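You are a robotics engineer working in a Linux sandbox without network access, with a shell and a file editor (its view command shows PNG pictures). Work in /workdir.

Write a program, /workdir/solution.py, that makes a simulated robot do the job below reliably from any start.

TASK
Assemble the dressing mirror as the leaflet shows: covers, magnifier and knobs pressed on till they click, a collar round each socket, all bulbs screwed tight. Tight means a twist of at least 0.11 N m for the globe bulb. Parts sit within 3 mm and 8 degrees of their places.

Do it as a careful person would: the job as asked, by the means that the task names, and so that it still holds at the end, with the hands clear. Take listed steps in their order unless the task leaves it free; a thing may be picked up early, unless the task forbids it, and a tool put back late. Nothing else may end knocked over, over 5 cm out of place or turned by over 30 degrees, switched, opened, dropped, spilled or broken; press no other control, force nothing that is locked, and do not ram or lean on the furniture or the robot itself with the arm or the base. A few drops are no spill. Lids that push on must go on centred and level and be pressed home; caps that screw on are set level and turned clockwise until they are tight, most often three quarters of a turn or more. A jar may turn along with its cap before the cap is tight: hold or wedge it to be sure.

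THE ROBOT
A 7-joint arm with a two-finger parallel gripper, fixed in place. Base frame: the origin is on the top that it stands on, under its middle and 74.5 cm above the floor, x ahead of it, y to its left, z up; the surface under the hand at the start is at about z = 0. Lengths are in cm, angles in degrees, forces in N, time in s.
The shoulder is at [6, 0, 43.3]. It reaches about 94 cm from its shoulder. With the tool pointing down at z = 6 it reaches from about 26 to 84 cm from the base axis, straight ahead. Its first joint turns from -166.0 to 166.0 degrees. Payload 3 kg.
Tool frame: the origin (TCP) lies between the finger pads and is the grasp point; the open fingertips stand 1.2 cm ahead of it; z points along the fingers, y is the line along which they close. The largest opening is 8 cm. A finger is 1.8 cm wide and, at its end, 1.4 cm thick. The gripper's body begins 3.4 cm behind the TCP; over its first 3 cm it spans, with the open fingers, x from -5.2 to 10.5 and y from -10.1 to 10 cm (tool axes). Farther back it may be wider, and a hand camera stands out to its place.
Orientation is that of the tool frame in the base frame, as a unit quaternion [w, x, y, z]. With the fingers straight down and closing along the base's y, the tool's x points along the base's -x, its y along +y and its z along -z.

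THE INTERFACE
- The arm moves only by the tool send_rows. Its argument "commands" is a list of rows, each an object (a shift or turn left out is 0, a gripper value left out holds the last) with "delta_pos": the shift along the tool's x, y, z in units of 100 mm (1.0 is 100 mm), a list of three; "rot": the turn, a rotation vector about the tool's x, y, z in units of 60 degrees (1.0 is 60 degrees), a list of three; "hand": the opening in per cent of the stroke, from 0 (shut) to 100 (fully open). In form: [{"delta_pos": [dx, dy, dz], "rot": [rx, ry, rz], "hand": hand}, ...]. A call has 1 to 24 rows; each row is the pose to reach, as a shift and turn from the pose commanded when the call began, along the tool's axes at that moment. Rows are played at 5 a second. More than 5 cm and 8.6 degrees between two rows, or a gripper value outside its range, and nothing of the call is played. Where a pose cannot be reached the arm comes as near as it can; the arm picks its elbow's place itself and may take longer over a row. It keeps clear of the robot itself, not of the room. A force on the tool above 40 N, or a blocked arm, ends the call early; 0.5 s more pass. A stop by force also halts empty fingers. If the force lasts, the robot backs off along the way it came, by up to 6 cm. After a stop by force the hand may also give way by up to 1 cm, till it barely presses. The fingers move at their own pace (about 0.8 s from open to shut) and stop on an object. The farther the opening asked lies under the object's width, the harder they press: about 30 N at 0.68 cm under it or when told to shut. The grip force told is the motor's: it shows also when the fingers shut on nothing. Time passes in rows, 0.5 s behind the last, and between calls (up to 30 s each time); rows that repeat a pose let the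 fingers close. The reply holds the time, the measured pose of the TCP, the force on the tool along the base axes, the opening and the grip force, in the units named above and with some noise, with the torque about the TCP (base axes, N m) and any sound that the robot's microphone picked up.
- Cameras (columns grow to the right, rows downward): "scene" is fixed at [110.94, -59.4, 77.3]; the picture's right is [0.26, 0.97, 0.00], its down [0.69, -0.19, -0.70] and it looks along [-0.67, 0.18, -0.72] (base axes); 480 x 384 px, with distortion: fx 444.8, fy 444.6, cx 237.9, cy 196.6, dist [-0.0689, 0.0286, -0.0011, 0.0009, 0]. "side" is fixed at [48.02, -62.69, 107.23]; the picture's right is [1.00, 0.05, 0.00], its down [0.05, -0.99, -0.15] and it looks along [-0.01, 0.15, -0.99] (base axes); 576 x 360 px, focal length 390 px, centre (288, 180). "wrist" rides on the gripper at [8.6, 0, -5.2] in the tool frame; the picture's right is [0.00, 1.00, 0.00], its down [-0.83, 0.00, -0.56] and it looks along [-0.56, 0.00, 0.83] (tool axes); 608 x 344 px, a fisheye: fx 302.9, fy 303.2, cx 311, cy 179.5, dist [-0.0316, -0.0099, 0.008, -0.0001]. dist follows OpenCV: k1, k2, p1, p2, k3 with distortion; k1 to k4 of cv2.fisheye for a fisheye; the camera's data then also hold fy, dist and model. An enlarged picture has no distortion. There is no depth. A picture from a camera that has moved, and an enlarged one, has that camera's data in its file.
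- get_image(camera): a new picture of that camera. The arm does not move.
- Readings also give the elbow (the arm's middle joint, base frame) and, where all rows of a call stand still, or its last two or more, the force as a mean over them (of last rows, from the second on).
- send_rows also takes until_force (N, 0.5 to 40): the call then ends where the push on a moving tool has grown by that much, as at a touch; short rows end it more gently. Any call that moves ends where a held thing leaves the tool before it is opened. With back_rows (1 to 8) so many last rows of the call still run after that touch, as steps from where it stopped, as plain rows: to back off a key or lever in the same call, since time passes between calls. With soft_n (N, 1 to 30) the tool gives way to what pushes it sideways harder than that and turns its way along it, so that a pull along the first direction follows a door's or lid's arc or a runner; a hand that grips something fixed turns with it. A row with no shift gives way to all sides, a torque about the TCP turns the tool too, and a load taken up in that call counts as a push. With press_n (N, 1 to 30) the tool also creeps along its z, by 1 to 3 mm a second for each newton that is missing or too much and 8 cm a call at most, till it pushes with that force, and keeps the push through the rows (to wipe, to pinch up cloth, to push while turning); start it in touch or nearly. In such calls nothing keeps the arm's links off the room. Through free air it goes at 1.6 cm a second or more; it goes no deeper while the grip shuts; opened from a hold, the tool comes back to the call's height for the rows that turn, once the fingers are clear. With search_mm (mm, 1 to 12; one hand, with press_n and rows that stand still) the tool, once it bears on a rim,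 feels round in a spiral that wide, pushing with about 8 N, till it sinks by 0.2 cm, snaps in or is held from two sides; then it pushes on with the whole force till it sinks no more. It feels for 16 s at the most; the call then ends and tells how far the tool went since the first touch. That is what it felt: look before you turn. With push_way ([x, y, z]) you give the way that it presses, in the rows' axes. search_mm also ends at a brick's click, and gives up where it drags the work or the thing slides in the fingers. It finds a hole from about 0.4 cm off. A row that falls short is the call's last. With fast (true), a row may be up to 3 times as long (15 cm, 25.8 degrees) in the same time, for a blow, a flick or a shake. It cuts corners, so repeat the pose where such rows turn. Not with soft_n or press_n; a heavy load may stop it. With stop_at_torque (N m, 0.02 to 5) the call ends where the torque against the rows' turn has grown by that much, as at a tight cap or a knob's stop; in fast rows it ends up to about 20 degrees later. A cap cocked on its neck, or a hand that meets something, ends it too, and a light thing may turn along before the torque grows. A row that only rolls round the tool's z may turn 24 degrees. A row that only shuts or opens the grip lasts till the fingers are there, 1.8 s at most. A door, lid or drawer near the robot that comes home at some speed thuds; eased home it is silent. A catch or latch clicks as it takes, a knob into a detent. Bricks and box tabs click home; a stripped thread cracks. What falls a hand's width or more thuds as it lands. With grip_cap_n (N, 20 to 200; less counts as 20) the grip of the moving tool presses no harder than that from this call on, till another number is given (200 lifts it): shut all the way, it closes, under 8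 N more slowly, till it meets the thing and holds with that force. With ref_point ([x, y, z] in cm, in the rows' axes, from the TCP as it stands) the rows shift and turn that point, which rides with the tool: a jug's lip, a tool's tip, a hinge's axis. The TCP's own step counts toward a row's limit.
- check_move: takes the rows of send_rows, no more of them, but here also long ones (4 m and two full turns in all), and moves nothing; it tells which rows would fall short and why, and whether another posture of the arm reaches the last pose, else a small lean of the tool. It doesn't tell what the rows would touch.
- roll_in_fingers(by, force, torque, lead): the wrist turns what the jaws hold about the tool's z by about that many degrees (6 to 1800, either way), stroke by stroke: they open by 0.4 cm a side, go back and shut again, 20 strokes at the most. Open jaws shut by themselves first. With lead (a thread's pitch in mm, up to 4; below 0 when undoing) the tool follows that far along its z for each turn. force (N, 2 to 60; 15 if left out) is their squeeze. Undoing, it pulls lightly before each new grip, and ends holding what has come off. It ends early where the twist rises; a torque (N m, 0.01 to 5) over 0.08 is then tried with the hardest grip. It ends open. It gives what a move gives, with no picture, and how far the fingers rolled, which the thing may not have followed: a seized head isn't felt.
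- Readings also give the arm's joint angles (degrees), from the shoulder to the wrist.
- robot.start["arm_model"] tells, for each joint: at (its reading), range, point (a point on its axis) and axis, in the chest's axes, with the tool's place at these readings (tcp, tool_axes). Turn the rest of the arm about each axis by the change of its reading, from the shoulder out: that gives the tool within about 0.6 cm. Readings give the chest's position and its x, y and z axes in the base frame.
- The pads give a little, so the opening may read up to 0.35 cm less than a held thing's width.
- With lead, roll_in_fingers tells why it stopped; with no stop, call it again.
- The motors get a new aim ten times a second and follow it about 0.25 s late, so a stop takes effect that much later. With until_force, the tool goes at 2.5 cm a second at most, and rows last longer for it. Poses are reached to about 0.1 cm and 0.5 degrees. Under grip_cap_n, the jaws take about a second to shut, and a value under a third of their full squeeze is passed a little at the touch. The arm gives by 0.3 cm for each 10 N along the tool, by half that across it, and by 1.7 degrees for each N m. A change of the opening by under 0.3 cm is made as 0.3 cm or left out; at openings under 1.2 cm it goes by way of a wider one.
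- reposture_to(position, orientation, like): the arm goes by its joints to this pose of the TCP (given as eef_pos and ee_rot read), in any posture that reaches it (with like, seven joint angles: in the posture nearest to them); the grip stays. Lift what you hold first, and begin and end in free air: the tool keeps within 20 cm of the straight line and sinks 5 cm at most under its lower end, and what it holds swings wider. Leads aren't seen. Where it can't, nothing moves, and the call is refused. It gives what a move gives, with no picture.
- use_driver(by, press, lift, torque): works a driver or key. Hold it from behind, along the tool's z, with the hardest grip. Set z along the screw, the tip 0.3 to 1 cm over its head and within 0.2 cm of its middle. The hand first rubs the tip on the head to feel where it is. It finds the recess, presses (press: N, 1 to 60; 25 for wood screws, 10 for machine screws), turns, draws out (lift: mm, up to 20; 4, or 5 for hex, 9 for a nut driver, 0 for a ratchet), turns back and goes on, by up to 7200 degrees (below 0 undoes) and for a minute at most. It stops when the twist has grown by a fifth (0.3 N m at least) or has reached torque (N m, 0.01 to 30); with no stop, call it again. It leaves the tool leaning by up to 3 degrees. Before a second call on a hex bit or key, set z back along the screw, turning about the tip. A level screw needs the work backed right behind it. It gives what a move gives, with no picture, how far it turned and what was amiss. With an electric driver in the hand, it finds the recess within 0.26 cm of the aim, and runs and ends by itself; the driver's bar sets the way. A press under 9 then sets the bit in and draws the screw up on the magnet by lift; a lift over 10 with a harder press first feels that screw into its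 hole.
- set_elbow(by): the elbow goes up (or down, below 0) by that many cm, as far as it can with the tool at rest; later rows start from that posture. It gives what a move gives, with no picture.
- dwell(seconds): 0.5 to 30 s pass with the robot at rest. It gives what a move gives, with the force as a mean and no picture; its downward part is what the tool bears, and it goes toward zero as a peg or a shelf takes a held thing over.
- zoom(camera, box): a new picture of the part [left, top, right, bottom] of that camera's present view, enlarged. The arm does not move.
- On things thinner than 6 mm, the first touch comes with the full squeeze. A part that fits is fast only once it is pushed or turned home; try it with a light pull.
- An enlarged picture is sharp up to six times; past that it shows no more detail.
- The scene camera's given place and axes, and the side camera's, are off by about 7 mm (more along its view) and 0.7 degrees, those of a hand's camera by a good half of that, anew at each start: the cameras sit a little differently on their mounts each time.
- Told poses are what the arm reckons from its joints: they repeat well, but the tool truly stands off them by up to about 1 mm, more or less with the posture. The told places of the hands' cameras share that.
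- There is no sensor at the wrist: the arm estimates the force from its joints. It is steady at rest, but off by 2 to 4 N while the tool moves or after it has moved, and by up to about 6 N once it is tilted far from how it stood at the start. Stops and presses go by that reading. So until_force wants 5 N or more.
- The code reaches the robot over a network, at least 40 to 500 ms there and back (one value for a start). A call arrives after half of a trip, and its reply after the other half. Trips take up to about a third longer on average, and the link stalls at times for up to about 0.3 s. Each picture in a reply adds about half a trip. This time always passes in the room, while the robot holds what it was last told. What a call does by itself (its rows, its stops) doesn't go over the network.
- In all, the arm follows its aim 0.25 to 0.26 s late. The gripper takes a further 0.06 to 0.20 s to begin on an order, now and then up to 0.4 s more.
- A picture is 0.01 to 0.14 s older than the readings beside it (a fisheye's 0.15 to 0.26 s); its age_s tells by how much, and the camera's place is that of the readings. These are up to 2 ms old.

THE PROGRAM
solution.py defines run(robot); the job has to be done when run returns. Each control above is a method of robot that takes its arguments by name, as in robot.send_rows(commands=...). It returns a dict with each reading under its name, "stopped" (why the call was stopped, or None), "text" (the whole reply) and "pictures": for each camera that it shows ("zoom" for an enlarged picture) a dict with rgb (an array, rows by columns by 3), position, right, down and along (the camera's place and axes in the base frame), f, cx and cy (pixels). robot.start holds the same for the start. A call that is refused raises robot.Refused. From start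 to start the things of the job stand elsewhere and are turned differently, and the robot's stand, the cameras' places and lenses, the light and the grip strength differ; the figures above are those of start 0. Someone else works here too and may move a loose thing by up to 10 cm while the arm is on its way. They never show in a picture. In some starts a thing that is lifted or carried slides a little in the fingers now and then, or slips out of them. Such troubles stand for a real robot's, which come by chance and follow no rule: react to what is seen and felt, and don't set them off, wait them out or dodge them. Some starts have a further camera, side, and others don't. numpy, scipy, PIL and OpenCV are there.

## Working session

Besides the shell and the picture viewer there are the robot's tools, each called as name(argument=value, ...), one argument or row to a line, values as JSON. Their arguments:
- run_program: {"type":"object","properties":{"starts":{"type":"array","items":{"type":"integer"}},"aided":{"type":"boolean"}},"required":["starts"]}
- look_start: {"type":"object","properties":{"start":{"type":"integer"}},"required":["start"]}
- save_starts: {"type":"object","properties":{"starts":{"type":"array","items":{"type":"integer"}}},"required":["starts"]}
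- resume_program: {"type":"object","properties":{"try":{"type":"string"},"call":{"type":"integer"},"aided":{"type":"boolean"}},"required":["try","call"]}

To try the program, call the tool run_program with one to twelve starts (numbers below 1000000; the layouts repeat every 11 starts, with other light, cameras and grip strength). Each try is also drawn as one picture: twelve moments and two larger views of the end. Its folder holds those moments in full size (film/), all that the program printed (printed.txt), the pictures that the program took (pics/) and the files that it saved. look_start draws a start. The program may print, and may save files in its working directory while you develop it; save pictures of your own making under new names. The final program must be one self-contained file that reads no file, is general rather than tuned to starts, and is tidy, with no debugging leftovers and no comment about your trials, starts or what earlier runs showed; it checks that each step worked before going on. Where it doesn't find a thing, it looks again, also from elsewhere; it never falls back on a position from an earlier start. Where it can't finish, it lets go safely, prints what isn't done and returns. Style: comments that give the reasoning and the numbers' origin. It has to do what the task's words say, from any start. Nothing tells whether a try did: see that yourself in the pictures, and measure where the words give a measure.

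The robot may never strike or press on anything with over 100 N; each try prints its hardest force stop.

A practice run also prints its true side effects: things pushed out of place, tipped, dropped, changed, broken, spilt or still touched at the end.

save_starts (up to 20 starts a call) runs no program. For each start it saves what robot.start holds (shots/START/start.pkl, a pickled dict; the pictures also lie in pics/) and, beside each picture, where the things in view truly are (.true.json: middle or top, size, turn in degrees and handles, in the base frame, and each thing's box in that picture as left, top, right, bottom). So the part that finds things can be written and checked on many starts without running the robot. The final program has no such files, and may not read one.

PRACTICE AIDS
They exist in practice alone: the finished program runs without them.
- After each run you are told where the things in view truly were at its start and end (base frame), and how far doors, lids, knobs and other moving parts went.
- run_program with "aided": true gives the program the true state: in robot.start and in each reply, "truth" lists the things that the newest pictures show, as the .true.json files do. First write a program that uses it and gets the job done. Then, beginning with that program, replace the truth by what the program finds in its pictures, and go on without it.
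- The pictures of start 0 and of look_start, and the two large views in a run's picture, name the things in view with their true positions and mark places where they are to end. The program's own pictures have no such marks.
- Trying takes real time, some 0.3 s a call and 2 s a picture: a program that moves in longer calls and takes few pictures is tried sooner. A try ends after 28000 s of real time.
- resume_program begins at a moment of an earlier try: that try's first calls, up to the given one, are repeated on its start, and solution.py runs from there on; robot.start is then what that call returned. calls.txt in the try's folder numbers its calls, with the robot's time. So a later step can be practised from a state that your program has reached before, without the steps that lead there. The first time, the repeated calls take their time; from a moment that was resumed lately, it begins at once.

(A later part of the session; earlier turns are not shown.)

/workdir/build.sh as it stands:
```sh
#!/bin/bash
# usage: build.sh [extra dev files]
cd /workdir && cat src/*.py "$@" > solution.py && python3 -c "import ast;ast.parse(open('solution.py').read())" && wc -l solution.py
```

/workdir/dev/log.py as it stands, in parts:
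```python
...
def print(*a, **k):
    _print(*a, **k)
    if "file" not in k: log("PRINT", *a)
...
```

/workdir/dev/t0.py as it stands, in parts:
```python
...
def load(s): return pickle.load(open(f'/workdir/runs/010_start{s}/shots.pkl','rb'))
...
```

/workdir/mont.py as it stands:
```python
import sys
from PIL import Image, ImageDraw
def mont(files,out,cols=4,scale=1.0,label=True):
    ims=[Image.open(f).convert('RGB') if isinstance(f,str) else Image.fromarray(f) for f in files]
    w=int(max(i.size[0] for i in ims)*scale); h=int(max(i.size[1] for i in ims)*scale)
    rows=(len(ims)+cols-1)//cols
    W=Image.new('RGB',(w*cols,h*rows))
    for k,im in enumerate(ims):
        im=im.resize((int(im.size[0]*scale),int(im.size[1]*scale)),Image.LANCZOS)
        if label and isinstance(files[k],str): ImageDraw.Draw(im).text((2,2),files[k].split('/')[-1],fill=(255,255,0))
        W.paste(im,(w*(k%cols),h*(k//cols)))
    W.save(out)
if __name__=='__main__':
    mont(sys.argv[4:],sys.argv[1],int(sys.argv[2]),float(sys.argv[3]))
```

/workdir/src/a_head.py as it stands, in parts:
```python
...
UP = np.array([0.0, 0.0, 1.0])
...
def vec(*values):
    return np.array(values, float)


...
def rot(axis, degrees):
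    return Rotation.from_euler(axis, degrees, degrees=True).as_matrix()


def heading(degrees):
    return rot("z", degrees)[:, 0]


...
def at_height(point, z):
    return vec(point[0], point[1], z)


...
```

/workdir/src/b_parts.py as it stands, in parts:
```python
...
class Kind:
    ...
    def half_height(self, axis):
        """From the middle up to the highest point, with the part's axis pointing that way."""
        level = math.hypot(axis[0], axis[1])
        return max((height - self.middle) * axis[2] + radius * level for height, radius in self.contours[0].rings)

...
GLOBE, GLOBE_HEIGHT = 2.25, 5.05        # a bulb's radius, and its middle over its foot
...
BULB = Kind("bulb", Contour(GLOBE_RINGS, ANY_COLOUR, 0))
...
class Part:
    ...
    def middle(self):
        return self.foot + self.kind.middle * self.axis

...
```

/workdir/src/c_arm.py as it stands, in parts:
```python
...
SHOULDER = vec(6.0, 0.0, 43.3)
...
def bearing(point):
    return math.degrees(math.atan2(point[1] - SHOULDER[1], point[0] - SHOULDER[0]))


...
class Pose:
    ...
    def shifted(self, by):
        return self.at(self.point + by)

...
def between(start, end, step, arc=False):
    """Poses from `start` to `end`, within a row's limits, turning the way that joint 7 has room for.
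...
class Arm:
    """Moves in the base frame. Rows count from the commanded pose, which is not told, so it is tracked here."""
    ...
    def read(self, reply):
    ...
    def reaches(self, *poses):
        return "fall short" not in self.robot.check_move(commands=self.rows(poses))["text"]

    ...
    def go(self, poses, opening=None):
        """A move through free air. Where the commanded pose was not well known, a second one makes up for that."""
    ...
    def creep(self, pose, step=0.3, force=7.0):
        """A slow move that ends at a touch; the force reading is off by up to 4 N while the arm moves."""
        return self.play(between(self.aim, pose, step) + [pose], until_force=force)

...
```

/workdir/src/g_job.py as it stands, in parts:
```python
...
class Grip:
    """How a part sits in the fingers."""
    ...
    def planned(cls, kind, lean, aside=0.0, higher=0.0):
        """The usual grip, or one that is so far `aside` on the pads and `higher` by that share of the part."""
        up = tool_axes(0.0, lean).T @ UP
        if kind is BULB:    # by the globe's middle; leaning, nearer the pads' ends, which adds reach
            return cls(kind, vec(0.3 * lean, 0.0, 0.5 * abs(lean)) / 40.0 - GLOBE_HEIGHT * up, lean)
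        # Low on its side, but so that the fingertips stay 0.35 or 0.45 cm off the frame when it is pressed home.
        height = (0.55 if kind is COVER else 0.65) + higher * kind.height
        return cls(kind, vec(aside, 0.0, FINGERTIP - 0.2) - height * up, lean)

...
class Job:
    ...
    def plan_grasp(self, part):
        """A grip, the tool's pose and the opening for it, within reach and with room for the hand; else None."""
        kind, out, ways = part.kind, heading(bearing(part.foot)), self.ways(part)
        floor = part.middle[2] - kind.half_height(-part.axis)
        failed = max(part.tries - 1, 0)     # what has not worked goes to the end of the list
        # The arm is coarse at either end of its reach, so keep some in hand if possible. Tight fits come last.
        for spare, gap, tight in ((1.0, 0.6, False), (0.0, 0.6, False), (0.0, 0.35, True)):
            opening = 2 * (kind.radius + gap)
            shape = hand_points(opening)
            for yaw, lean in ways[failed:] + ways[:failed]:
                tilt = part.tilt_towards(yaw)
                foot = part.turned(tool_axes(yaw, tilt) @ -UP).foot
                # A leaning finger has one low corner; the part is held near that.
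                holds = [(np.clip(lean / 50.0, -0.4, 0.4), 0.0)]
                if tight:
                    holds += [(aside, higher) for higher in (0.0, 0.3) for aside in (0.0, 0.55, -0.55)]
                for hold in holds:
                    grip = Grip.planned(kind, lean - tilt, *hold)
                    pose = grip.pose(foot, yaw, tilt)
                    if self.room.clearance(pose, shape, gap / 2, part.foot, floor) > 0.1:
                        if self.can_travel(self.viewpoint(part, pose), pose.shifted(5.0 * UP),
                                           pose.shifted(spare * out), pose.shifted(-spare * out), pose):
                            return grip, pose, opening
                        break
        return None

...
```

```bash
cd /workdir && cat src/f_room.py; cat dev/log.py dev/onlybulb.py; ls
```

```text
# ------------------------------------------------------------------------------------------ the frame

class Frame:
    """Where the mirror's frame lies, and what is fitted to it."""

    HALF = vec(13.5, 11.75)

    def __init__(self, place=(0.0, 0.0, 0.0)):
        self.place = np.array(place, float)     # x, y and yaw
        self.fitted = set()                     # pairs of a kind and a seat

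    @property
    def yaw(self):
        return self.place[2]

    def point(self, local):
        return at_height(self.place, 0.0) + np.asarray(local, float) @ rot("z", self.yaw).T

    def local(self, points):
        return (points - at_height(self.place, 0.0)) @ rot("z", self.yaw)

    def top(self, points, margin=0.0):
        """The height of the frame or its glass under the points; 0 beside it."""
        local = self.local(points)[..., :2]
        on_frame = (np.abs(local) < self.HALF + margin).all(-1)
        on_glass = (np.abs(local - (0.0, 3.0)) < vec(7.5, 8.0) + margin).all(-1)
        return np.where(on_glass, GLASS_TOP, np.where(on_frame, FRAME_TOP, 0.0))

    def features(self):
        """Pairs of a kind and a seat for all that stands on the frame."""
        pegs = {(peg, seat) for peg, seats in STEPS.values() for seat in seats}
        return sorted(pegs | self.fitted, key=lambda feature: (feature[0].name, feature[1]))

    def landmarks(self):
        """The features that show the frame's place clearly. Collars sit loosely, so their sockets' mouths count."""
        marks = [(STUD, seat) for seat in STUDS if (COVER, seat) not in self.fitted]
        marks += [(MAGNIFIER if (MAGNIFIER, seat) in self.fitted else BOSS, seat) for seat in BOSSES]
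        marks += [(KNOB, seat) for seat in SHAFTS if (KNOB, seat) in self.fitted]
        for seat in SOCKETS:
            socket = MOUTH if (COLLAR, seat) in self.fitted else SOCKET
            marks.append((BULB if (BULB, seat) in self.fitted else socket, seat))
        return marks

    def search(self, picture, middle, half, step=0.4):
        """The place within `half` of `middle` at which the landmarks fit the picture best, and their mean fit."""
        marks = [(kind, seat) for kind, seat in self.landmarks() if kind is not STUD]
        rim = math.ceil(15.0 / step)
        feet = grid(at_height(middle, FRAME_TOP), half + rim * step, step)
        size = len(feet) - 2 * rim
        maps = {kind: cv2.dilate(fit_map(picture, kind, feet, step / 2), np.ones((3, 3), np.uint8))
                for kind in {kind for kind, _ in marks}}
        best = 0.0, self.place
        for yaw in range(0, 360, 2):
            shifts = np.round(np.array([seat for _, seat in marks]) @ rot("z", yaw).T / step).astype(int) + rim
            fits = sum(maps[kind][y:y + size, x:x + size] for (kind, _), (x, y, _) in zip(marks, shifts)) / len(marks)
            row, column = np.unravel_index(fits.argmax(), fits.shape)
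            if fits[row, column] > best[0]:
                best = float(fits[row, column]), vec(*feet[rim + row, rim + column, :2], yaw)
        return best

    def adjust(self, pictures, error, half, calibrate=False):
        """Fits the frame's place, and with `calibrate` the camera's error, to the landmarks in told pictures.

        Returns the camera's error and the number of sightings that agree with the result.
        """
        sightings = []
        for told in pictures:
            picture = corrected(told, error)
            for kind, seat in self.landmarks():
                middle = kind.middle * UP
                if in_view(picture, self.point(seat) + middle):
                    mark = locate(picture, kind, self.point(seat), half)
                    if mark.fit > SURE:
                        sightings.append((told, seat + middle, project(picture, mark.foot + middle)))
        if len(sightings) < 2:
            return error, 0

        # The camera's mount is good to about 0.4 cm and 0.4 degrees. Once that is known, the posture still adds 0.1.
        expected, doubt = (np.zeros(6), 0.4) if calibrate else (error, 0.1)

        def misses(values):
            """In milliradians, which is about what a sighting is good to."""
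            frame = Frame(values[:3])
            return np.array([(project(corrected(told, values[3:]), frame.point(local)) - pixel) * 1000.0 / told["f"]
                             for told, local, pixel in sightings])

        def costs(values):
            turn = (values[2] - self.yaw) / 0.5     # between two looks the frame seldom turns by half a degree
            return np.concatenate([misses(values).ravel(), (values[3:] - expected) / doubt, [turn]])

        values = least_squares(costs, np.concatenate([self.place, error]), loss="soft_l1", f_scale=1.5).x
        agreeing = int((np.linalg.norm(misses(values), axis=1) < 8.0).sum())
        if agreeing >= 2:
            self.place = values[:3]
        return (values[3:] if calibrate else error), agreeing


# ------------------------------------------------------------------------------------------ room to move

def sheet(x, y, z):
    """Points at most 0.8 cm apart on a rectangle; x and y are ranges."""
    xs, ys = (np.linspace(low, high, math.ceil((high - low) / 0.8) + 1) for low, high in (x, y))
    return np.array([[a, b, z] for a in xs for b in ys])


# The hand's underside in the tool's axes, as it shows in the mirror: its body, a box on one side and the camera
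# on the other. The wrist above it only matters beside tall things.
HAND = np.vstack([sheet((-2.2, 2.2), (-10.1, 10.1), -3.4), sheet((-5.2, -2.2), (-1.6, 1.6), -3.4),
                  sheet((7.0, 10.5), (-1.4, 1.4), -4.4), sheet((-3.2, 3.2), (-10.1, 10.1), -5.0)[::3],
                  sheet((-9.0, 9.0), (-9.0, 9.0), -14.0)[::7]])


def hand_points(opening):
    """A finger is 1.4 cm thick at its tip and 2.7 cm at its root."""
    finger = np.vstack([sheet((-0.9, 0.9), (opening / 2, opening / 2 + thickness), z)
                        for thickness, z in ((1.4, FINGERTIP), (1.8, 0.0), (2.3, -1.2), (2.7, -2.4))])
    return np.vstack([HAND, finger, finger * (1.0, -1.0, 1.0)])


class Room:
    """How high things stand around the frame."""

    def __init__(self, frame):
        self.frame = frame
        self.backdrop = Frame(frame.place)      # the leaflet stays where it is when the frame is moved
        self.loose = []                         # parts that are still to be fitted
        self.holes = []                         # where bulbs stand or stood in the tray

    def fixed(self):
        return [Part(kind, self.frame.point(seat)) for kind, seat in self.frame.features()]

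    def without(self, foot):
        return [part for part in self.loose if apart(part.foot, foot) > 1.0]

    def lookalikes(self, part):
        """The known things that could be mistaken for the part; collars and the magnifier have their own colours."""
        return [other for other in self.loose + self.fixed()
                if other is not part and (other.kind is part.kind or part.kind not in (COLLAR, MAGNIFIER))]

    def ground(self, points):
        """The points at the height at which a loose part would most likely stand there."""
        return np.dstack([points[..., :2], np.maximum(self.frame.top(points), BOARD_TOP)])

    def furniture(self, points, margin):
        """The height of the robot's stand or of the leaflet, both as the pictures show them.

        The leaflet is 27 cm high, and leans back by 30 degrees from 7.5 cm or more behind the frame.
        """
        x, y, _ = self.backdrop.local(points).T
        slope = (y + margin - Frame.HALF[1] - 7.5) * math.sqrt(3.0)
        leaflet = np.clip(slope, 0.0, 27.0) * (np.abs(x) < 25.0) * (y < 42.0)
        stand = 10.0 * (points[:, 0] < 16.5 + margin) * (np.abs(points[:, 1] - 5.0) < 17.5 + margin)
        return np.maximum(leaflet, stand)

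    def admits(self, part):
        """No part lies inside the frame, and those on the leaflet are only pictures."""
        return part.middle[2] > self.frame.top(part.middle, -0.5) and not self.furniture(part.middle[None], 0.0)[0]

    def heights(self, points, margin, without=None):
        """The top of what stands within `margin` of each point, leaving out what stands at `without`."""
        heights = np.maximum(self.frame.top(points, margin), self.furniture(points, margin))
        for hole in self.holes:
            heights = np.maximum(heights, TRAY_TOP * (np.hypot(*(points - hole)[:, :2].T) < 6.0 + margin))
        for part in self.loose + self.fixed():
            if without is None or apart(part.foot, without) > 1.0:
                out = np.maximum(np.hypot(*(points - part.middle)[:, :2].T) - margin, 0.0)
                top = part.top
                if part.kind is BULB:
                    top = top - GLOBE + np.sqrt(np.maximum(GLOBE ** 2 - out ** 2, 0.0))
                heights = np.maximum(heights, top * (out < part.kind.radius))
        return heights

    def clearance(self, pose, shape, margin, without=None, floor=TABLE_TOP):
        """By how much the points `shape`, which ride with the tool, stay above everything."""
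        points = pose.point + shape @ pose.axes.T
        return float((points[:, 2] - np.maximum(self.heights(points, margin, without), floor)).min())


# ---- development log (not part of the final program)
import pickle, sys, time, traceback
np.set_printoptions(precision=2, suppress=True, linewidth=200)
LOG = open("log.txt", "w"); KEPT = []; LAST = {}
SKIP = ("t","eef_pos","ee_rot","force","mean force","ft_torque","width","finger_force","joint angles","elbow","chest position","chest axes","stopped","joints allow a turn about the tool's z of")
def log(*a):
    print(f"{LAST.get('t', 0):6.1f} #{LAST.get('n', 0)}", *a, file=LOG, flush=True)
def keep(tag, picture, **more):
    p = {k: v for k, v in picture.items() if k not in ("edges", "rgb")}
    KEPT.append(dict(p, jpg=cv2.imencode(".png", picture["rgb"])[1].tobytes(), tag=tag, t=LAST.get("t"), **more))
class Spy:
    def __init__(s, robot): s.r = robot; s.start = robot.start; s.Refused = robot.Refused
    def __getattr__(s, name):
        def call(**kw):
            out = getattr(s.r, name)(**kw); LAST["n"] = LAST.get("n", 0) + 1
            if "t" in out: LAST["t"] = out["t"]
            if "joint angles" in out: LAST["r"] = out; LAST.setdefault("elbows", []).append(out["elbow"])
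            if "joint angles" in out and out["elbow"][2] < 52 and math.hypot(*out["eef_pos"][:2]) < 60: log("   LOW ELBOW", name, np.array(out["elbow"]), "p", np.array(out["eef_pos"]), np.round(out["joint angles"]))
            opts = {k: v for k, v in kw.items() if k not in ("commands", "push_way", "box", "camera")}
            if name == "check_move":
                if "fall short" in out["text"]: log("   check:", out["text"][:110].replace("\n", " "))
            elif name != "zoom" and (opts or out.get("stopped") or out.get("heard") not in (None, "snap") or "out of reach" in out["text"]):
                log("   ", name[:4], opts, "p", np.array(out["eef_pos"]), "F", np.array(out["force"]), "w", out["width"], "ff", out["finger_force"],
                    out.get("heard") or "", (out.get("stopped") or "").replace("the force on the tool changed by as much as was asked; the commanded pose now lies on the row's line, as far along as the tool got", "TOUCH")[:150], "SHORT" if "out of reach" in out["text"] else "",
                    " | ".join(l for l in out["text"].split("\n") if l.split(":")[0] not in SKIP) if name == "roll_in_fingers" or "search_mm" in kw else "")
            return out
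        return call
def wrap_method(cls, name, after):
    old = getattr(cls, name)
    def new(self, *a, **k):
        out = old(self, *a, **k); after(self, out, *a, **k); return out
    setattr(cls, name, new)
wrap_method(Frame, "search", lambda s, o, *a, **k: log("search", round(o[0], 2), o[1]))
wrap_method(Frame, "adjust", lambda s, o, p, *a, **k: log("adjust", s.place, o[1], o[0] if k else ""))
wrap_method(Job, "survey", lambda s, o, spot: log("survey", spot[:2], " ".join(f"{p.kind.name[:3]}{p.fit*100:.0f}" + ("" if p.foot[2] < 1 else "^") + "?" * p.stray for p in s.room.loose)))
wrap_method(Job, "close_up", lambda s, o, p: log("close", p.kind.name, o.foot, round(o.fit, 2), "moved", (o.foot - p.foot)))
wrap_method(Job, "examine", lambda s, o, p: log("examine", p.kind.name, o.foot, "fit", round(o.fit, 2), "tilt", round(o.tilt), "moved", (o.middle - p.middle)))
wrap_method(Job, "hunt", lambda s, o, k, v: log("hunt", k.name, [(p.middle, round(p.fit, 2), round(p.tilt)) for p in s.loose(k) if p.stray]))
wrap_method(Job, "standing_place", lambda s, o: log("standing", s.grip.lean, o and (o[0].foot, round(o[1]), round(o[2]))))
_measure = measure
def measure(pictures, part):
    found = _measure(pictures, part)
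    for p in pictures: keep("measure", p, kind=part.kind.name, foot=found.foot, axis=found.axis, fit=found.fit, guess=part.foot, guess_axis=part.axis)
    return found
wrap_method(Job, "plan_grasp", lambda s, o, p, *a: log("PLAN", p.kind.name, "r", round(apart(p.foot, SHOULDER), 1), *(("lean", round(o[1].lean), "turn", round(wrap(o[1].yaw - s.frame.yaw)), "grip", round(o[0].lean), o[0].foot, round(o[2], 1)) if o else ("NONE",))))
wrap_method(Job, "fetch", lambda s, o, k: log("held", s.grip.foot, "joints", np.round(LAST["r"]["joint angles"])))
wrap_method(Job, "line_up", lambda s, o, seat: log("lined", seat, "turn", round(o.yaw - s.frame.yaw), "lean", round(o.lean, 1), "seat pose", o.point, "off", (s.arm.point - o.point)[:2], "joints", np.round(LAST["r"]["joint angles"])))
_refine = refine
def refine(pictures, kind, poses, spread, blur=0.05):
    out = _refine(pictures, kind, poses, spread, blur); caller = sys._getframe(1).f_code.co_name
    if caller == "inspect": log("seated", kind.name, out[0], round(out[1], 2))
    if caller == "check_grip":
        if spread[0] < 0.1: LAST["unmoved"] = out[1]
        else: log("grip", out[0], np.round([LAST["unmoved"], out[1]], 2), "SLID" if out[1] > max(SEEN, LAST["unmoved"] + 0.06) else "")
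    return out
_pts = Arm.press_till_snap
def press_till_snap(s, lowest):
    trace, old = [], s.play
    def play(*a, **k):
        out = old(*a, **k); trace.append(f"{s.point[2] - lowest - 0.3:.2f}/{s.load:.0f}{'*' * s.snapped}"); return out
    s.play = play; _pts(s, lowest); del s.play
    log("pressed", " ".join(trace), "F", np.array(LAST["r"]["force"]))
Arm.press_till_snap = press_till_snap
_print = print
def print(*a, **k):
    _print(*a, **k)
    if "file" not in k: log("PRINT", *a)
_run = run
def run(robot):
    t0 = time.time()
    try:
        _run(Spy(robot))
    except Exception:
        print(traceback.format_exc()[-900:])
    pickle.dump(KEPT, open("kept.pkl", "wb"))
    log("elbow y max", np.max(LAST["elbows"], 0), "min", np.min(LAST["elbows"], 0))
    print("real", round(time.time() - t0))
_fit_ob = Job.fit
Job.fit = lambda s, kind, seat, again: _fit_ob(s, kind, seat, again) if kind is BULB else None
build.sh
dev
mont.py
pics
runs
shots
solution.py
src
start0
```

```bash
cd /workdir && sed -n 260,292p src/g_job.py; ls runs | tail -15; grep -n "PLAN bulb" -B1 -A1 runs/025_start30/log.txt | cut -c1-220 | head -60
```

```text
            return middle + values[:, :3] - pivot * axes, axes

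        def in_room(values):
            feet, axes = in_tool(values)
            return arm.point + feet @ arm.axes.T, axes @ arm.axes.T

        picture = self.eyes.look(ball_corners(arm.point + arm.axes @ (middle + grip.foot) / 2, kind.extent + 1.0))
        roll = 2.5 if kind is BARE_BULB else 0.5        # flat pads keep a cylinder from rolling, but not a globe
        _, unmoved = refine([picture], kind, in_room, vec(0.07, 0.06, 0.07, 1.0, roll / 4))
        values, moved = refine([picture], kind, in_room, vec(0.35, 0.06, 0.4, 4.0, roll))
        # The picture's own errors reach 0.15 cm, so the grip as taken stands unless another fits clearly better.
        if moved > max(unmoved + 0.06, SEEN):
            self.grip = Grip(grip.kind, in_tool(values[None])[0][0], grip.lean + values[3])

    # ---- picking up and letting go

    def ways(self, part):
        """Yaws and leans with which the fingers close across the part's axis, the best first."""
        radius, out, ways = apart(part.foot, SHOULDER), bearing(part.foot), []
        if not part.tilt:
            # At either end of the upright hand's reach the part is taken leaning.
            if radius < inner_reach(part.top + 4.0):
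                ways += [(out + turn, -25.0) for turn in (0, 15, -15)]
            if radius < 78.0:
                ways += [(yaw, 0.0) for yaw in self.yaws(part.foot)]
            if part.kind is BULB:
                return ways + [(out + turn, lean) for lean in (15.0, 25.0, 33.0, 40.0) for turn in (0, 12, -12)]
        costs = {}
        for yaw in math.degrees(math.atan2(part.axis[1], part.axis[0])) + np.arange(0.0, 360.0, 15.0):
            askew = abs(part.axis @ heading(yaw + 90.0))
            for lean in (0.0, -12.0, 12.0, -25.0, 25.0, -40.0, 40.0):
                to_right = abs(lean - part.tilt_towards(yaw))
                # Flat pads straighten a cylinder, but not a globe; and a bulb cannot be stood up and taken anew.
024_start2
024_start6
024_start8
024_start9
025_start22
025_start23
025_start24
025_start25
025_start26
025_start27
025_start28
025_start29
025_start30
025_start31
025_start32
146- 378.7 #270 seated collar [-0.01 -0.05 -0.09] 0.72
147: 378.7 #271 PLAN bulb r 69.6 lean 0 turn 0 grip 0 [0.   0.   5.05] 5.7
148- 383.7 #273 close bulb [ 67.44 -32.77   0.8 ] 0.7 moved [-0.03 -0.04  0.  ]
149: 383.7 #274 PLAN bulb r 69.6 lean 0 turn 0 grip 0 [0.   0.   5.05] 5.7
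150- 388.9 #276     send {'until_force': 7.0} p [ 67.44 -32.81   5.85] F [ 1.1 -0.1 -0.5] w 5.7 ff 0.1    
--
159- 486.0 #292 seated bulb [0.03 0.04 0.1 ] 0.76
160: 486.0 #293 PLAN bulb r 74.1 lean 0 turn 0 grip 0 [0.   0.   5.05] 5.7
161- 493.2 #296 close bulb [ 67.78 -40.76   0.8 ] 0.71 moved [-0.07 -0.01  0.  ]
162: 493.2 #297 PLAN bulb r 74.0 lean 0 turn 0 grip 0 [0.   0.   5.05] 5.7
163- 499.1 #299     send {'until_force': 7.0} p [ 67.83 -40.76   5.81] F [ 0.8 -0.4 -1.2] w 5.7 ff 0.1    
--
173- 595.5 #316 seated bulb [-0.02  0.02  0.08] 0.76
174: 595.5 #317 PLAN bulb r 78.5 lean 15 turn -23 grip 15 [1.42 0.   5.07] 5.7
175- 601.1 #319 close bulb [ 77.45 -32.33   0.8 ] 0.46 moved [-0.05 -0.05  0.  ]
176: 601.1 #320 PLAN bulb r 78.4 lean 15 turn -23 grip 15 [1.42 0.   5.07] 5.7
177- 606.5 #322     send {'until_force': 7.0} p [ 77.55 -32.33   6.02] F [ 0.2  0.8 -1.3] w 5.7 ff 0.1    
--
187- 705.4 #339 seated bulb [0.05 0.03 0.09] 0.73
188: 705.4 #340 PLAN bulb r 79.1 lean 15 turn -36 grip 15 [1.42 0.   5.07] 5.7
189- 711.5 #343 close bulb [ 68.18 -48.77   0.8 ] 0.56 moved [-0.05  0.    0.  ]
190: 711.5 #344 PLAN bulb r 79.0 lean 15 turn -36 grip 15 [1.42 0.   5.07] 5.7
191- 716.9 #346     send {'until_force': 7.0} p [ 68.25 -48.81   6.04] F [-0.9 -0.1 -2.4] w 5.7 ff 0.0    
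--
204- 827.5 #366    check: would fall short: row 12 (row 12: the arm is stretched; short by 0.8 cm and 0.0 degrees; another posture of th
205: 827.5 #367 PLAN bulb r 82.4 lean 25 turn -28 grip 25 [2.32 0.   4.89] 5.7
206- 831.6 #369 close bulb [ 77.8  -40.31   0.8 ] 0.51 moved [-0.07 -0.01  0.  ]
--
209- 831.6 #372    check: would fall short: row 8 (row 8: the arm is stretched; short by 0.7 cm and 0.0 degrees; another posture of the 
210: 831.6 #373 PLAN bulb r 82.3 lean 25 turn -28 grip 25 [2.32 0.   4.89] 5.7
211- 837.6 #375     send {'until_force': 7.0} p [ 77.86 -40.37   6.21] F [-0.9 -0.3  0.1] w 5.74 ff 0.2    
--
248- 934.9 #419    check: would fall short: row 16, 17, 18 (row 16: the arm is stretched; short by 1.6 cm and 0.0 degrees; no clear post
249: 934.9 #419 PLAN bulb r 86.9 NONE
250- 943.6 #421 close bulb [ 78.21 -48.3    0.8 ] 0.45 moved [-0.04  0.01  0.  ]
--
277- 943.6 #448    check: would fall short: row 12, 13, 14 (row 12: the arm is stretched; short by 1.7 cm and 0.0 degrees; no clear post
278: 943.6 #448 PLAN bulb r 86.9 NONE
279- 943.6 #448 PRINT Trying again: the fingers cannot get at the bulb.
--
308- 950.9 #479    check: would fall short: row 11, 12, 13, 14 (row 11: the arm is stretched; short by 3.8 cm and 5.0 degrees; no clear 
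309: 950.9 #479 PLAN bulb r 86.9 NONE
310- 957.6 #481 close bulb [ 78.24 -48.33   0.8 ] 0.44 moved [ 0.03 -0.03  0.  ]
--
337- 957.6 #508    check: would fall short: row 10, 11, 12, 13 (row 10: the arm is stretched; short by 3.8 cm and 4.0 degrees; no clear 
338: 957.6 #508 PLAN bulb r 86.9 NONE
339- 957.6 #508 PRINT Trying again: the fingers cannot get at the bulb.
--
368- 965.0 #539    check: would fall short: row 11, 12, 13, 14 (row 11: the arm is stretched; short by 4.0 cm and 5.0 degrees; no clear 
369: 965.0 #539 PLAN bulb r 86.9 NONE
370- 971.6 #541 close bulb [ 78.18 -48.29   0.8 ] 0.45 moved [-0.05  0.04  0.  ]
--
397- 971.6 #568    check: would fall short: row 8, 9, 10, 11 (row 8: the arm is stretched; short by 3.9 cm and 5.0 degrees; no clear pos
398: 971.6 #568 PLAN bulb r 86.8 NONE
399- 971.6 #568 PRINT Trying again: the fingers cannot get at the bulb.
--
428- 978.7 #599    check: would fall short: row 11, 12, 13, 14 (row 11: the arm is stretched; short by 3.9 cm and 5.0 degrees; no clear 
429: 978.7 #599 PLAN bulb r 86.8 NONE
430- 985.5 #601 close bulb [ 78.24 -48.34   0.8 ] 0.44 moved [ 0.05 -0.05  0.  ]
--
```

```bash
cd /workdir && python3 - <<'E'
import pickle,glob,numpy as np
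d=pickle.load(open(sorted(glob.glob('shots/*/start.pkl'))[0],'rb'))
import pprint
pprint.pprint(d['arm_model'])
print(d['joint angles'], d['eef_pos'])
E
ls shots; cat dev/t0.py
```

```text
{'at': [-51.43, 0.1, -0.22, 148.57, -0.04, 31.47, -51.6],
 'axis': [[0.0, 0.0, 1.0],
          [0.7818, 0.6235, 0.0],
          [0.0011, -0.0014, 1.0],
          [0.7843, 0.6204, 0.0],
          [0.3226, -0.4078, -0.8542],
          [0.7839, 0.6209, -0.0003],
          [-0.0018, 0.0017, -1.0]],
 'point': [[6.0, 0.0, 0.0],
           [6.0, 0.0, 0.0],
           [6.04, -0.04, 31.6],
           [11.15, -6.51, 31.59],
           [27.91, -27.7, 3.08],
           [27.91, -27.7, 3.08],
           [33.36, -34.58, -7.65]],
 'range': [[-164.0, 164.0],
           [-99.0, 99.0],
           [-164.0, 164.0],
           [6.0, 174.0],
           [-164.0, 164.0],
           [-33.0, 179.0],
           [-209.0, 119.0]],
 'slides': [False, False, False, False, False, False, False],
 'tcp': [33.34, -34.56, -17.65],
 'tool_axes': [[-1.0, 0.0003, 0.0018],
               [0.0004, 1.0, 0.0017],
               [-0.0018, 0.0017, -1.0]]}
[-51.4, 0.1, -0.2, 148.6, 0.0, 31.5, -51.6] [33.36, -34.56, 25.65]
0
1
10
2
3
4
5
6
7
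8
9
import sys,pickle,time,glob,json; sys.path.insert(0,'/workdir')
from mont import mont
for f in sorted(glob.glob('/workdir/src/*.py')): exec(open(f).read())
np.set_printoptions(precision=2,suppress=True,linewidth=170)
def draw(pic,items,col=(0,255,0)):
    im=pic['rgb'].copy()
    for it in items:
        kind,foot=it[:2]; ax=it[2] if len(it)>2 else UP
        for c in kind.contours:
          for u in outline(pic,c,np.array([foot],float),np.array(ax),32)[0][0]-.5:
            if abs(u).max()<2000: cv2.circle(im,(int(u[0]*16),int(u[1]*16)),18,col,-1,cv2.LINE_AA,4)
    return im
def load(s): return pickle.load(open(f'/workdir/runs/010_start{s}/shots.pkl','rb'))
def kept(run,tag=None):
    K=[k for k in pickle.load(open(f'/workdir/runs/{run}/kept.pkl','rb')) if tag in (None,k['tag'])]
    for k in K: k['rgb']=cv2.imdecode(np.frombuffer(k.pop('jpg'),np.uint8),1)
    return K
def zoom(run,n,err=np.zeros(6)):
    b=f'/workdir/runs/{run}/pics/{n:03d}_zoom'; j=json.load(open(b+'.json'))
    j={k:(np.array(v) if isinstance(v,list) else v) for k,v in j.items()}; j['rgb']=cv2.imread(b+'.png')[...,::-1].copy()
    return corrected(j,np.array(err))
STARTS=(0,1,2,3,4,5,6,7,8,10)
KINDS={k.name:k for k in STEPS}
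```

```bash
cd /workdir && sed -n 212,280p runs/025_start30/log.txt | cut -c1-200; grep -n "" runs/025_start30/calls.txt | sed -n 385,425p | cut -c1-200; cat shots/8/*scene*.true.json | python3 -c "
import json,sys
d=json.load(sys.stdin)
for t in (d if isinstance(d,list) else d.get('things',d)): print(t)
" | cut -c1-220
```

```text
 839.0 #376     send {'grip_cap_n': 25} p [ 77.87 -40.37   6.23] F [ 0.1  0.2 -0.3] w 4.29 ff 23.8    
 840.6 #377 held [2.36 0.   4.89] joints [-28.  72.  -2.  63.   5.  21.  -2.]
 843.9 #380 adjust [ 38.48 -38.12  -1.63] 3 
 846.6 #382 grip [ 0.02 -0.02 -0.05  0.93 -1.11] [0.41 0.41] 
 849.4 #383 lined (10.5, 0.0, 2.8) turn 0 lean 25.0 seat pose [ 49.05 -38.42   8.23] off [-0.02 -0.01] joints [-76.  42.  31. 129.   5.  -2. -59.]
 852.4 #384     send {'until_force': 6.0} p [ 49.08 -38.42   9.14] F [0.2 0.3 0.3] w 4.29 ff 23.9  stopped in row 12: TOUCH  
 930.7 #387     roll {'by': np.float64(1607.1428571428578), 'force': 15, 'torque': 0.3, 'lead': 2.8000000000000003} p [ 48.97 -38.38   8.03] F [ 0.6  1.4 -2.1] w 6.53 ff 0.1  the twist at the wrist ro
 934.9 #390     set_ {'by': 20} p [ 49.01 -38.39  16.05] F [ 0.7 -0.1 -2.2] w 8.01 ff 0.0   SHORT 
 934.9 #391 adjust [ 38.42 -38.15  -1.49] 8 
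 934.9 #392 seated bulb [0.03 0.02 0.09] 0.71
 934.9 #393    check: would fall short: row 17, 18, 19, 20 (row 17: the arm is stretched; short by 3.8 cm and 4.0 degrees; no clear 
 934.9 #394    check: would fall short: row 18, 19, 20, 21 (row 18: the arm is stretched; short by 4.0 cm and 5.0 degrees; no clear 
 934.9 #395    check: would fall short: row 15, 16, 17, 18 (row 15: the arm is stretched; short by 4.0 cm and 5.0 degrees; no clear 
 934.9 #396    check: would fall short: row 17, 18, 19, 20 (row 17: the arm is stretched; short by 0.5 cm and 1.0 degrees; no clear 
 934.9 #397    check: would fall short: row 18, 19, 20, 21 (row 18: the arm is stretched; short by 0.6 cm and 1.0 degrees; no clear 
 934.9 #398    check: would fall short: row 15, 16, 17, 18 (row 15: the arm is stretched; short by 0.6 cm and 1.0 degrees; no clear 
 934.9 #399    check: would fall short: row 18, 20 (row 18: the arm is stretched; short by 2.6 cm and 0.0 degrees; no clear posture 
 934.9 #400    check: would fall short: row 19, 21 (row 19: the arm is stretched; short by 3.0 cm and 0.0 degrees; no clear posture 
 934.9 #401    check: would fall short: row 16, 18 (row 16: the arm is stretched; short by 3.0 cm and 0.0 degrees; no clear posture 
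 934.9 #402    check: would fall short: row 17, 18, 19, 20 (row 17: the arm is stretched; short by 3.8 cm and 4.0 degrees; no clear 
 934.9 #403    check: would fall short: row 18, 19, 20, 21 (row 18: the arm is stretched; short by 4.0 cm and 5.0 degrees; no clear 
 934.9 #404    check: would fall short: row 15, 16, 17, 18 (row 15: the arm is stretched; short by 4.0 cm and 5.0 degrees; no clear 
 934.9 #405    check: would fall short: row 17, 18, 19, 20 (row 17: the arm is stretched; short by 0.5 cm and 1.0 degrees; no clear 
 934.9 #406    check: would fall short: row 18, 19, 20, 21 (row 18: the arm is stretched; short by 0.6 cm and 1.0 degrees; no clear 
 934.9 #407    check: would fall short: row 15, 16, 17, 18 (row 15: the arm is stretched; short by 0.6 cm and 1.0 degrees; no clear 
 934.9 #408    check: would fall short: row 18, 19, 20 (row 18: the arm is stretched; short by 1.1 cm and 0.0 degrees; no clear post
 934.9 #409    check: would fall short: row 19, 20, 21 (row 19: the arm is stretched; short by 1.7 cm and 0.0 degrees; no clear post
 934.9 #410    check: would fall short: row 16, 17, 18 (row 16: the arm is stretched; short by 1.6 cm and 0.0 degrees; no clear post
 934.9 #411    check: would fall short: row 17, 18, 19, 20 (row 17: the arm is stretched; short by 3.8 cm and 4.0 degrees; no clear 
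 934.9 #412    check: would fall short: row 18, 19, 20, 21 (row 18: the arm is stretched; short by 4.0 cm and 5.0 degrees; no clear 
 934.9 #413    check: would fall short: row 15, 16, 17, 18 (row 15: the arm is stretched; short by 4.0 cm and 5.0 degrees; no clear 
 934.9 #414    check: would fall short: row 17, 18, 19, 20 (row 17: the arm is stretched; short by 0.5 cm and 1.0 degrees; no clear 
 934.9 #415    check: would fall short: row 18, 19, 20, 21 (row 18: the arm is stretched; short by 0.6 cm and 1.0 degrees; no clear 
 934.9 #416    check: would fall short: row 15, 16, 17, 18 (row 15: the arm is stretched; short by 0.6 cm and 1.0 degrees; no clear 
 934.9 #417    check: would fall short: row 18, 19, 20 (row 18: the arm is stretched; short by 1.1 cm and 0.0 degrees; no clear post
 934.9 #418    check: would fall short: row 19, 20, 21 (row 19: the arm is stretched; short by 1.7 cm and 0.0 degrees; no clear post
 934.9 #419    check: would fall short: row 16, 17, 18 (row 16: the arm is stretched; short by 1.6 cm and 0.0 degrees; no clear post
 934.9 #419 PLAN bulb r 86.9 NONE
 943.6 #421 close bulb [ 78.21 -48.3    0.8 ] 0.45 moved [-0.04  0.01  0.  ]
 943.6 #422    check: would fall short: row 10, 11, 12, 13 (row 10: the arm is stretched; short by 3.8 cm and 5.0 degrees; no clear 
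 943.6 #423    check: would fall short: row 8, 9, 10, 11 (row 8: the arm is stretched; short by 3.9 cm and 5.0 degrees; no clear pos
 943.6 #424    check: would fall short: row 11, 12, 13, 14 (row 11: the arm is stretched; short by 3.9 cm and 5.0 degrees; no clear 
 943.6 #425    check: would fall short: row 10, 11, 12, 13 (row 10: the arm is stretched; short by 0.4 cm and 1.0 degrees; no clear 
 943.6 #426    check: would fall short: row 8, 9, 10, 11 (row 8: the arm is stretched; short by 0.7 cm and 1.0 degrees; no clear pos
 943.6 #427    check: would fall short: row 11, 12, 13, 14 (row 11: the arm is stretched; short by 0.7 cm and 1.0 degrees; no clear 
 943.6 #428    check: would fall short: row 11, 13 (row 11: the arm is stretched; short by 2.7 cm and 0.0 degrees; no clear posture 
 943.6 #429    check: would fall short: row 9, 11 (row 9: the arm is stretched; short by 3.0 cm and 0.0 degrees; no clear posture re
 943.6 #430    check: would fall short: row 12, 14 (row 12: the arm is stretched; short by 3.0 cm and 0.0 degrees; no clear posture 
 943.6 #431    check: would fall short: row 10, 11, 12, 13 (row 10: the arm is stretched; short by 3.8 cm and 5.0 degrees; no clear 
 943.6 #432    check: would fall short: row 8, 9, 10, 11 (row 8: the arm is stretched; short by 3.9 cm and 5.0 degrees; no clear pos
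 943.6 #433    check: would fall short: row 11, 12, 13, 14 (row 11: the arm is stretched; short by 3.9 cm and 5.0 degrees; no clear 
 943.6 #434    check: would fall short: row 10, 11, 12, 13 (row 10: the arm is stretched; short by 0.4 cm and 1.0 degrees; no clear 
 943.6 #435    check: would fall short: row 8, 9, 10, 11 (row 8: the arm is stretched; short by 0.7 cm and 1.0 degrees; no clear pos
 943.6 #436    check: would fall short: row 11, 12, 13, 14 (row 11: the arm is stretched; short by 0.7 cm and 1.0 degrees; no clear 
 943.6 #437    check: would fall short: row 11, 12, 13 (row 11: the arm is stretched; short by 1.1 cm and 0.0 degrees; no clear post
 943.6 #438    check: would fall short: row 9, 10, 11 (row 9: the arm is stretched; short by 1.5 cm and 0.0 degrees; no clear postur
 943.6 #439    check: would fall short: row 12, 13, 14 (row 12: the arm is stretched; short by 1.7 cm and 0.0 degrees; no clear post
 943.6 #440    check: would fall short: row 10, 11, 12, 13 (row 10: the arm is stretched; short by 3.8 cm and 5.0 degrees; no clear 
 943.6 #441    check: would fall short: row 8, 9, 10, 11 (row 8: the arm is stretched; short by 3.9 cm and 5.0 degrees; no clear pos
 943.6 #442    check: would fall short: row 11, 12, 13, 14 (row 11: the arm is stretched; short by 3.9 cm and 5.0 degrees; no clear 
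 943.6 #443    check: would fall short: row 10, 11, 12, 13 (row 10: the arm is stretched; short by 0.4 cm and 1.0 degrees; no clear 
 943.6 #444    check: would fall short: row 8, 9, 10, 11 (row 8: the arm is stretched; short by 0.7 cm and 1.0 degrees; no clear pos
 943.6 #445    check: would fall short: row 11, 12, 13, 14 (row 11: the arm is stretched; short by 0.7 cm and 1.0 degrees; no clear 
 943.6 #446    check: would fall short: row 11, 12, 13 (row 11: the arm is stretched; short by 1.1 cm and 0.0 degrees; no clear post
 943.6 #447    check: would fall short: row 9, 10, 11 (row 9: the arm is stretched; short by 1.5 cm and 0.0 degrees; no clear postur
 943.6 #448    check: would fall short: row 12, 13, 14 (row 12: the arm is stretched; short by 1.7 cm and 0.0 degrees; no clear post
 943.6 #448 PLAN bulb r 86.9 NONE
 943.6 #448 PRINT Trying again: the fingers cannot get at the bulb.
 950.9 #451 adjust [ 38.47 -38.14  -1.55] 4 
385:385 853.6 s send_rows
386:386 855.1 s send_rows
387:387 930.7 s roll_in_fingers
388:388 932.1 s send_rows
389:389 933.9 s send_rows
390:390 934.9 s set_elbow
391:391 935.0 s zoom
392:392 935.4 s zoom
393:393 935.9 s check_move
394:394 936.0 s check_move
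395:395 936.1 s check_move
396:396 936.2 s check_move
397:397 936.4 s check_move
398:398 936.5 s check_move
399:399 936.6 s check_move
400:400 936.7 s check_move
401:401 936.8 s check_move
402:402 936.9 s check_move
403:403 937.0 s check_move
404:404 937.1 s check_move
405:405 937.2 s check_move
406:406 937.3 s check_move
407:407 937.5 s check_move
408:408 937.6 s check_move
409:409 937.7 s check_move
410:410 937.8 s check_move
411:411 937.9 s check_move
412:412 938.0 s check_move
413:413 938.1 s check_move
414:414 938.2 s check_move
415:415 938.3 s check_move
416:416 938.5 s check_move
417:417 938.6 s check_move
418:418 938.7 s check_move
419:419 938.8 s check_move
420:420 943.6 s send_rows
421:421 943.7 s zoom
422:422 943.9 s check_move
423:423 944.0 s check_move
424:424 944.1 s check_move
425:425 944.2 s check_movecat: 'shots/8/*scene*.true.json': No such file or directory
Traceback (most recent call last):
  File "<string>", line 3, in <module>
    d=json.load(sys.stdin)
json.decoder.JSONDecodeError: Expecting value: line 1 column 1 (char 0)
```

```bash
cd /workdir && ls shots/8 shots/8/* runs/025_start30 | head -40; python3 - <<'E'
import json,glob,math
for s in range(11):
    best=0
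    for f in glob.glob(f'shots/{s}/**/*.true.json',recursive=True):
        d=json.load(open(f))
        items=d if isinstance(d,list) else next(v for v in d.values() if isinstance(v,list))
        for t in items:
            if 'bulb' in t.get('name',''):
                p=t.get('middle') or t.get('top')
                r=math.hypot(p[0]-6,p[1])
                if r>best and 'tray' not in t['name']: best=r; bt=t
    print(s,round(best,1),bt)
E
```

```text
shots/8/start.pkl

runs/025_start30:
calls.txt
film
film.png
kept.pkl
log.txt
pics
printed.txt
solution.py

shots/8:
pics
start.pkl

shots/8/pics:
000_scene.json
000_scene.png
000_scene.true.json
000_side.json
000_side.png
000_side.true.json
000_wrist.json
000_wrist.png
000_wrist.true.jsonTraceback (most recent call last):
  File "<stdin>", line 10, in <module>
TypeError: 'NoneType' object is not subscriptable
```

save_starts(
  starts=[19,30,1009,2010,3011,4012],
)

```text
shots/19: start.pkl, pics/000_scene.true.json, pics/000_wrist.true.json, pics/000_side.true.json
shots/30: start.pkl, pics/000_scene.true.json, pics/000_wrist.true.json, pics/000_side.true.json
shots/1009: start.pkl, pics/000_scene.true.json, pics/000_wrist.true.json, pics/000_side.true.json
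shots/2010: start.pkl, pics/000_scene.true.json, pics/000_wrist.true.json, pics/000_side.true.json
shots/3011: start.pkl, pics/000_scene.true.json, pics/000_wrist.true.json, pics/000_side.true.json
shots/4012: start.pkl, pics/000_scene.true.json, pics/000_wrist.true.json, pics/000_side.true.json
```

```bash
cd /workdir && head -c 900 shots/8/pics/000_scene.true.json; python3 - <<'E'
import json,glob,math
for s in list(range(11))+[19,30,1009,2010,3011,4012]:
    out={}
    for f in glob.glob(f'shots/{s}/**/*.true.json',recursive=True):
        d=json.load(open(f))
        items=d if isinstance(d,list) else next(v for v in d.values() if isinstance(v,list))
        for t in items:
            p=next((v for k,v in t.items() if isinstance(v,list) and len(v)==3),None)
            if p and ('bulb' in t.get('name','') or 'tray' in t.get('name','')): out[t['name']]=p
    b=[(round(math.hypot(p[0]-6,p[1]),1),n,p) for n,p in out.items() if 'tray' not in n]
    print(s,s%11,max(b) if b else None,[(n,p) for n,p in out.items() if 'tray' in n])
E
```

```text
{"time_s": 0.0, "things": [{"name": "dressing mirror frame", "centre": [38.6, -38.1, 2.3], "size": [27.0, 23.5, 4.6], "yaw": -2.0, "tilt": 0, "foot_top_z": [0.0, 4.6], "box": [160, 160, 277, 271]}, {"name": "socket collar", "centre": [3.5, -36.3, 1.6], "size": [3.6, 3.6, 1.6], "yaw": 0.0, "tilt": 0, "foot_top_z": [0.8, 2.4], "box": [117, 281, 130, 295]}, {"name": "socket collar", "centre": [11.0, -36.3, 1.6], "size": [3.6, 3.6, 1.6], "yaw": 0.0, "tilt": 0, "foot_top_z": [0.8, 2.4], "box": [137, 264, 151, 277]}, {"name": "socket collar", "centre": [18.5, -36.3, 1.6], "size": [3.6, 3.6, 1.6], "yaw": 0.0, "tilt": 0, "foot_top_z": [0.8, 2.4], "box": [157, 247, 170, 260]}, {"name": "socket collar", "centre": [3.5, -29.7, 1.6], "size":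 [3.6, 3.6, 1.6], "yaw": 0.0, "tilt": 0, "foot_top_z": [0.8, 2.4], "box": [103, 265, 117, 278]}, {"name": "socket collar", "centre": [11.0, -29.7, 1.6], "size": 0 0 (79.6, 'globe bulb', [78.7, -32.4, 4.5]) []
1 1 (80.6, 'globe bulb', [79.6, -32.8, 4.5]) []
2 2 (79.2, 'globe bulb', [78.8, -31.2, 4.5]) []
3 3 (77.1, 'globe bulb', [70.3, 42.5, 4.5]) []
4 4 (79.6, 'globe bulb', [29.4, 76.1, 4.5]) []
5 5 (76.4, 'globe bulb', [75.8, -31.0, 4.5]) []
6 6 (76.9, 'globe bulb', [78.4, -26.0, 4.5]) []
7 7 (76.9, 'globe bulb', [74.9, -34.1, 4.5]) []
8 8 (78.4, 'globe bulb', [77.4, -32.3, 4.5]) []
9 9 (79.2, 'globe bulb', [79.1, -30.5, 4.5]) []
10 10 (75.7, 'globe bulb', [74.6, -32.0, 4.5]) []
19 8 (78.4, 'globe bulb', [77.4, -32.3, 4.5]) []
30 8 (78.4, 'globe bulb', [77.4, -32.3, 4.5]) []
1009 8 (78.4, 'globe bulb', [77.4, -32.3, 4.5]) []
2010 8 (78.4, 'globe bulb', [77.4, -32.3, 4.5]) []
3011 8 (78.4, 'globe bulb', [77.4, -32.3, 4.5]) []
4012 8 (78.4, 'globe bulb', [77.4, -32.3, 4.5]) []
```

```bash
cd /workdir && python3 - <<'E'
import json,glob,math
seen={}
for f in glob.glob('shots/*/pics/*.true.json'):
    d=json.load(open(f))
    for t in d['things']: seen.setdefault(t['name'],t)
for n,t in seen.items(): print(n,t)
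E
grep -h "PLAN bulb" runs/025_start*/log.txt | awk '{print $6, $8}' | sort -n | uniq -c | tail -22; grep -n "lean 40" -A14 runs/014_start19/log.txt | cut -c1-200 | tail -30
```

```text
dressing mirror frame {'name': 'dressing mirror frame', 'centre': [51.0, 18.9, 2.3], 'size': [27.0, 23.5, 4.6], 'yaw': 48.0, 'tilt': 0, 'foot_top_z': [0.0, 4.6], 'box': [228, -49, 512, 226]}
socket collar {'name': 'socket collar', 'centre': [31.0, -11.4, 1.6], 'size': [3.6, 3.6, 1.6], 'yaw': 43.0, 'tilt': 0, 'foot_top_z': [0.8, 2.4], 'box': [96, -62, 145, -15]}
globe bulb {'name': 'globe bulb', 'centre': [75.3, 24.3, 4.5], 'size': [4.5, 4.5, 7.3], 'yaw': 47.0, 'tilt': 0, 'foot_top_z': [0.8, 8.1], 'box': [385, 252, 417, 288]}
dimmer knob {'name': 'dimmer knob', 'centre': [34.3, -17.2, 1.6], 'size': [2.4, 2.4, 1.5], 'yaw': 43.0, 'tilt': 0, 'foot_top_z': [0.8, 2.3], 'box': [73, -18, 104, 14]}
screw cover {'name': 'screw cover', 'centre': [39.3, -19.7, 1.4], 'size': [1.8, 1.8, 1.2], 'yaw': 43.0, 'tilt': 0, 'foot_top_z': [0.8, 2.0], 'box': [71, 29, 90, 48]}
      3 81.6 15
      2 82.3 15
      1 82.3 25
      1 82.4 25
      3 82.6 25
      1 82.7 25
      2 83.9 25
      1 84.2 25
      1 84.3 25
      2 84.5 33
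      2 84.9 33
      1 85.2 33
      1 85.3 33
      2 85.4 33
      1 85.9 33
      1 86.0 33
      1 86.1 33
      1 86.2 33
      1 86.3 33
      1 86.4 33
      4 86.8 
     20 86.9 
213:1084.7 #369 PLAN bulb r 86.8 lean 40.0 turn -392
214-1097.3 #371 close bulb [ 78.46 -48.3    0.8 ] 0.46 moved [ 0.27 -0.09  0.  ]
215-1105.1 #373     send {'until_force': 7.0} p [ 78.27 -48.03   6.53] F [ 2.7  1.1 -1.3] w 5.66 ff 0.0    
216-1106.9 #374     send {'grip_cap_n': 25} p [ 78.27 -48.02   6.5 ] F [ 2.8  1.1 -1.2] w 4.3 ff 23.8    
217-1108.8 #375 held [ 3.43 -0.    4.57] joints [ 130.  -93. -142.   38.  -65.   20.   25.]
218-1112.7 #378 adjust [ 38.46 -38.04 358.33] 2 
219-1116.5 #380 grip [-0.13 -0.   -0.15 -3.86  1.74] [0.15 0.29] SLID
220-1119.9 #381 lined (10.5, -7.8, 2.8) turn 0 lean 36.1 seat pose [ 48.45 -45.98   8.32] off [-0.01  0.02] joints [  72.  -71. -131.  112.  -70.   10.  -18.]
221-1122.2 #382     send {'until_force': 6.0} p [ 48.52 -46.06   9.36] F [ 5.5 -3.5 -3.5] w 4.3 ff 23.7  stopped in row 7: TOUCH  
222-1191.1 #385     roll {'by': 1300, 'force': 15, 'torque': 0.3, 'lead': 2.8} p [ 48.61 -46.08   8.07] F [ 1.4  2.2 -0.5] w 6.49 ff 0.1    fingers rolled: 1030.0 | strokes: 7
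223-1214.0 #386     roll {'by': 1300, 'force': 15, 'torque': 0.3, 'lead': 2.8} p [ 48.63 -46.06   8.05] F [1.4 1.9 0. ] w 6.55 ff 0.0  the twist at the wrist rose to the torque asked for  fingers roll
224-1217.8 #389 seated bulb [0.   0.12] 0.52
225-1220.7 #390 PRINT The mirror is assembled.
226-1220.7 #390 PRINT real 1333 sim 1220.7
```

```bash
cd /workdir && python3 - <<'E'
import re
p='src/g_job.py'; s=open(p).read()
s=s.replace("""            return cls(kind, vec(0.3 * lean, 0.0, 0.5 * abs(lean)) / 40.0 - GLOBE_HEIGHT * up, lean)""",
"""            return cls(kind, vec(0.0, 0.0, 0.7 * abs(lean) / 40.0) - GLOBE_HEIGHT * up, lean)""")
s=s.replace("""        floor = part.middle[2] - kind.half_height(-part.axis)
""","""        floor = min(part.foot[2], part.middle[2] - kind.half_height(-part.axis))
""")
open(p,'w').write(s)
E
cat > dev/reach.py <<'E'

def run(robot):
    arm = Arm(robot)
    np.set_printoptions(precision=2, suppress=True)
    foot = vec(78.22, -48.3, 0.8); b = bearing(foot); out = heading(b)
    for start in ("here", "over"):
        if start == "over":
            arm.go(between(arm.aim, Pose(at_height(SHOULDER + 75 * out, 16.0), b), 4.0, arc=True))
        print(start, arm.joints)
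        for lean in (25.0, 33.0, 37.0, 40.0, 44.0):
            ok = ""
            for d in np.arange(-1.5, 1.3, 0.25):
                pose = Grip.planned(BULB, lean).pose(foot + d * out, b)
                via = Pose(at_height(SHOULDER + 75 * out, 14.0), b)
                rows = between(arm.aim, via, 6.0, arc=True)[::-2][::-1] + [pose.shifted(5 * UP), pose]
                ok += "+" if arm.reaches(*rows) else "-"
            print(lean, ok[:6], ok[6], ok[7:])
    # the same geometry, turned up about the shoulder so that it lies in free air
    for d in (0.0, 0.3, 0.6, 0.9, 1.2):
        pose = Grip.planned(BULB, 40.0).pose(foot + d * out, b)
        R = rot("z", b) @ rot("y", -8.0) @ rot("z", -b)
        pose = Pose(SHOULDER + R @ (pose.point - SHOULDER), b, 48.0)
        e0 = arm.go(between(arm.aim, pose.shifted(5 * UP - 2 * out), 3.0))
        e = arm.creep(pose, step=0.5)
        print(d, repr(e0), repr(e), "dist", round(np.linalg.norm(pose.point - SHOULDER), 2), "miss", arm.point - pose.point, arm.joints)
E
./build.sh dev/reach.py
```

```text
1428 solution.py
```

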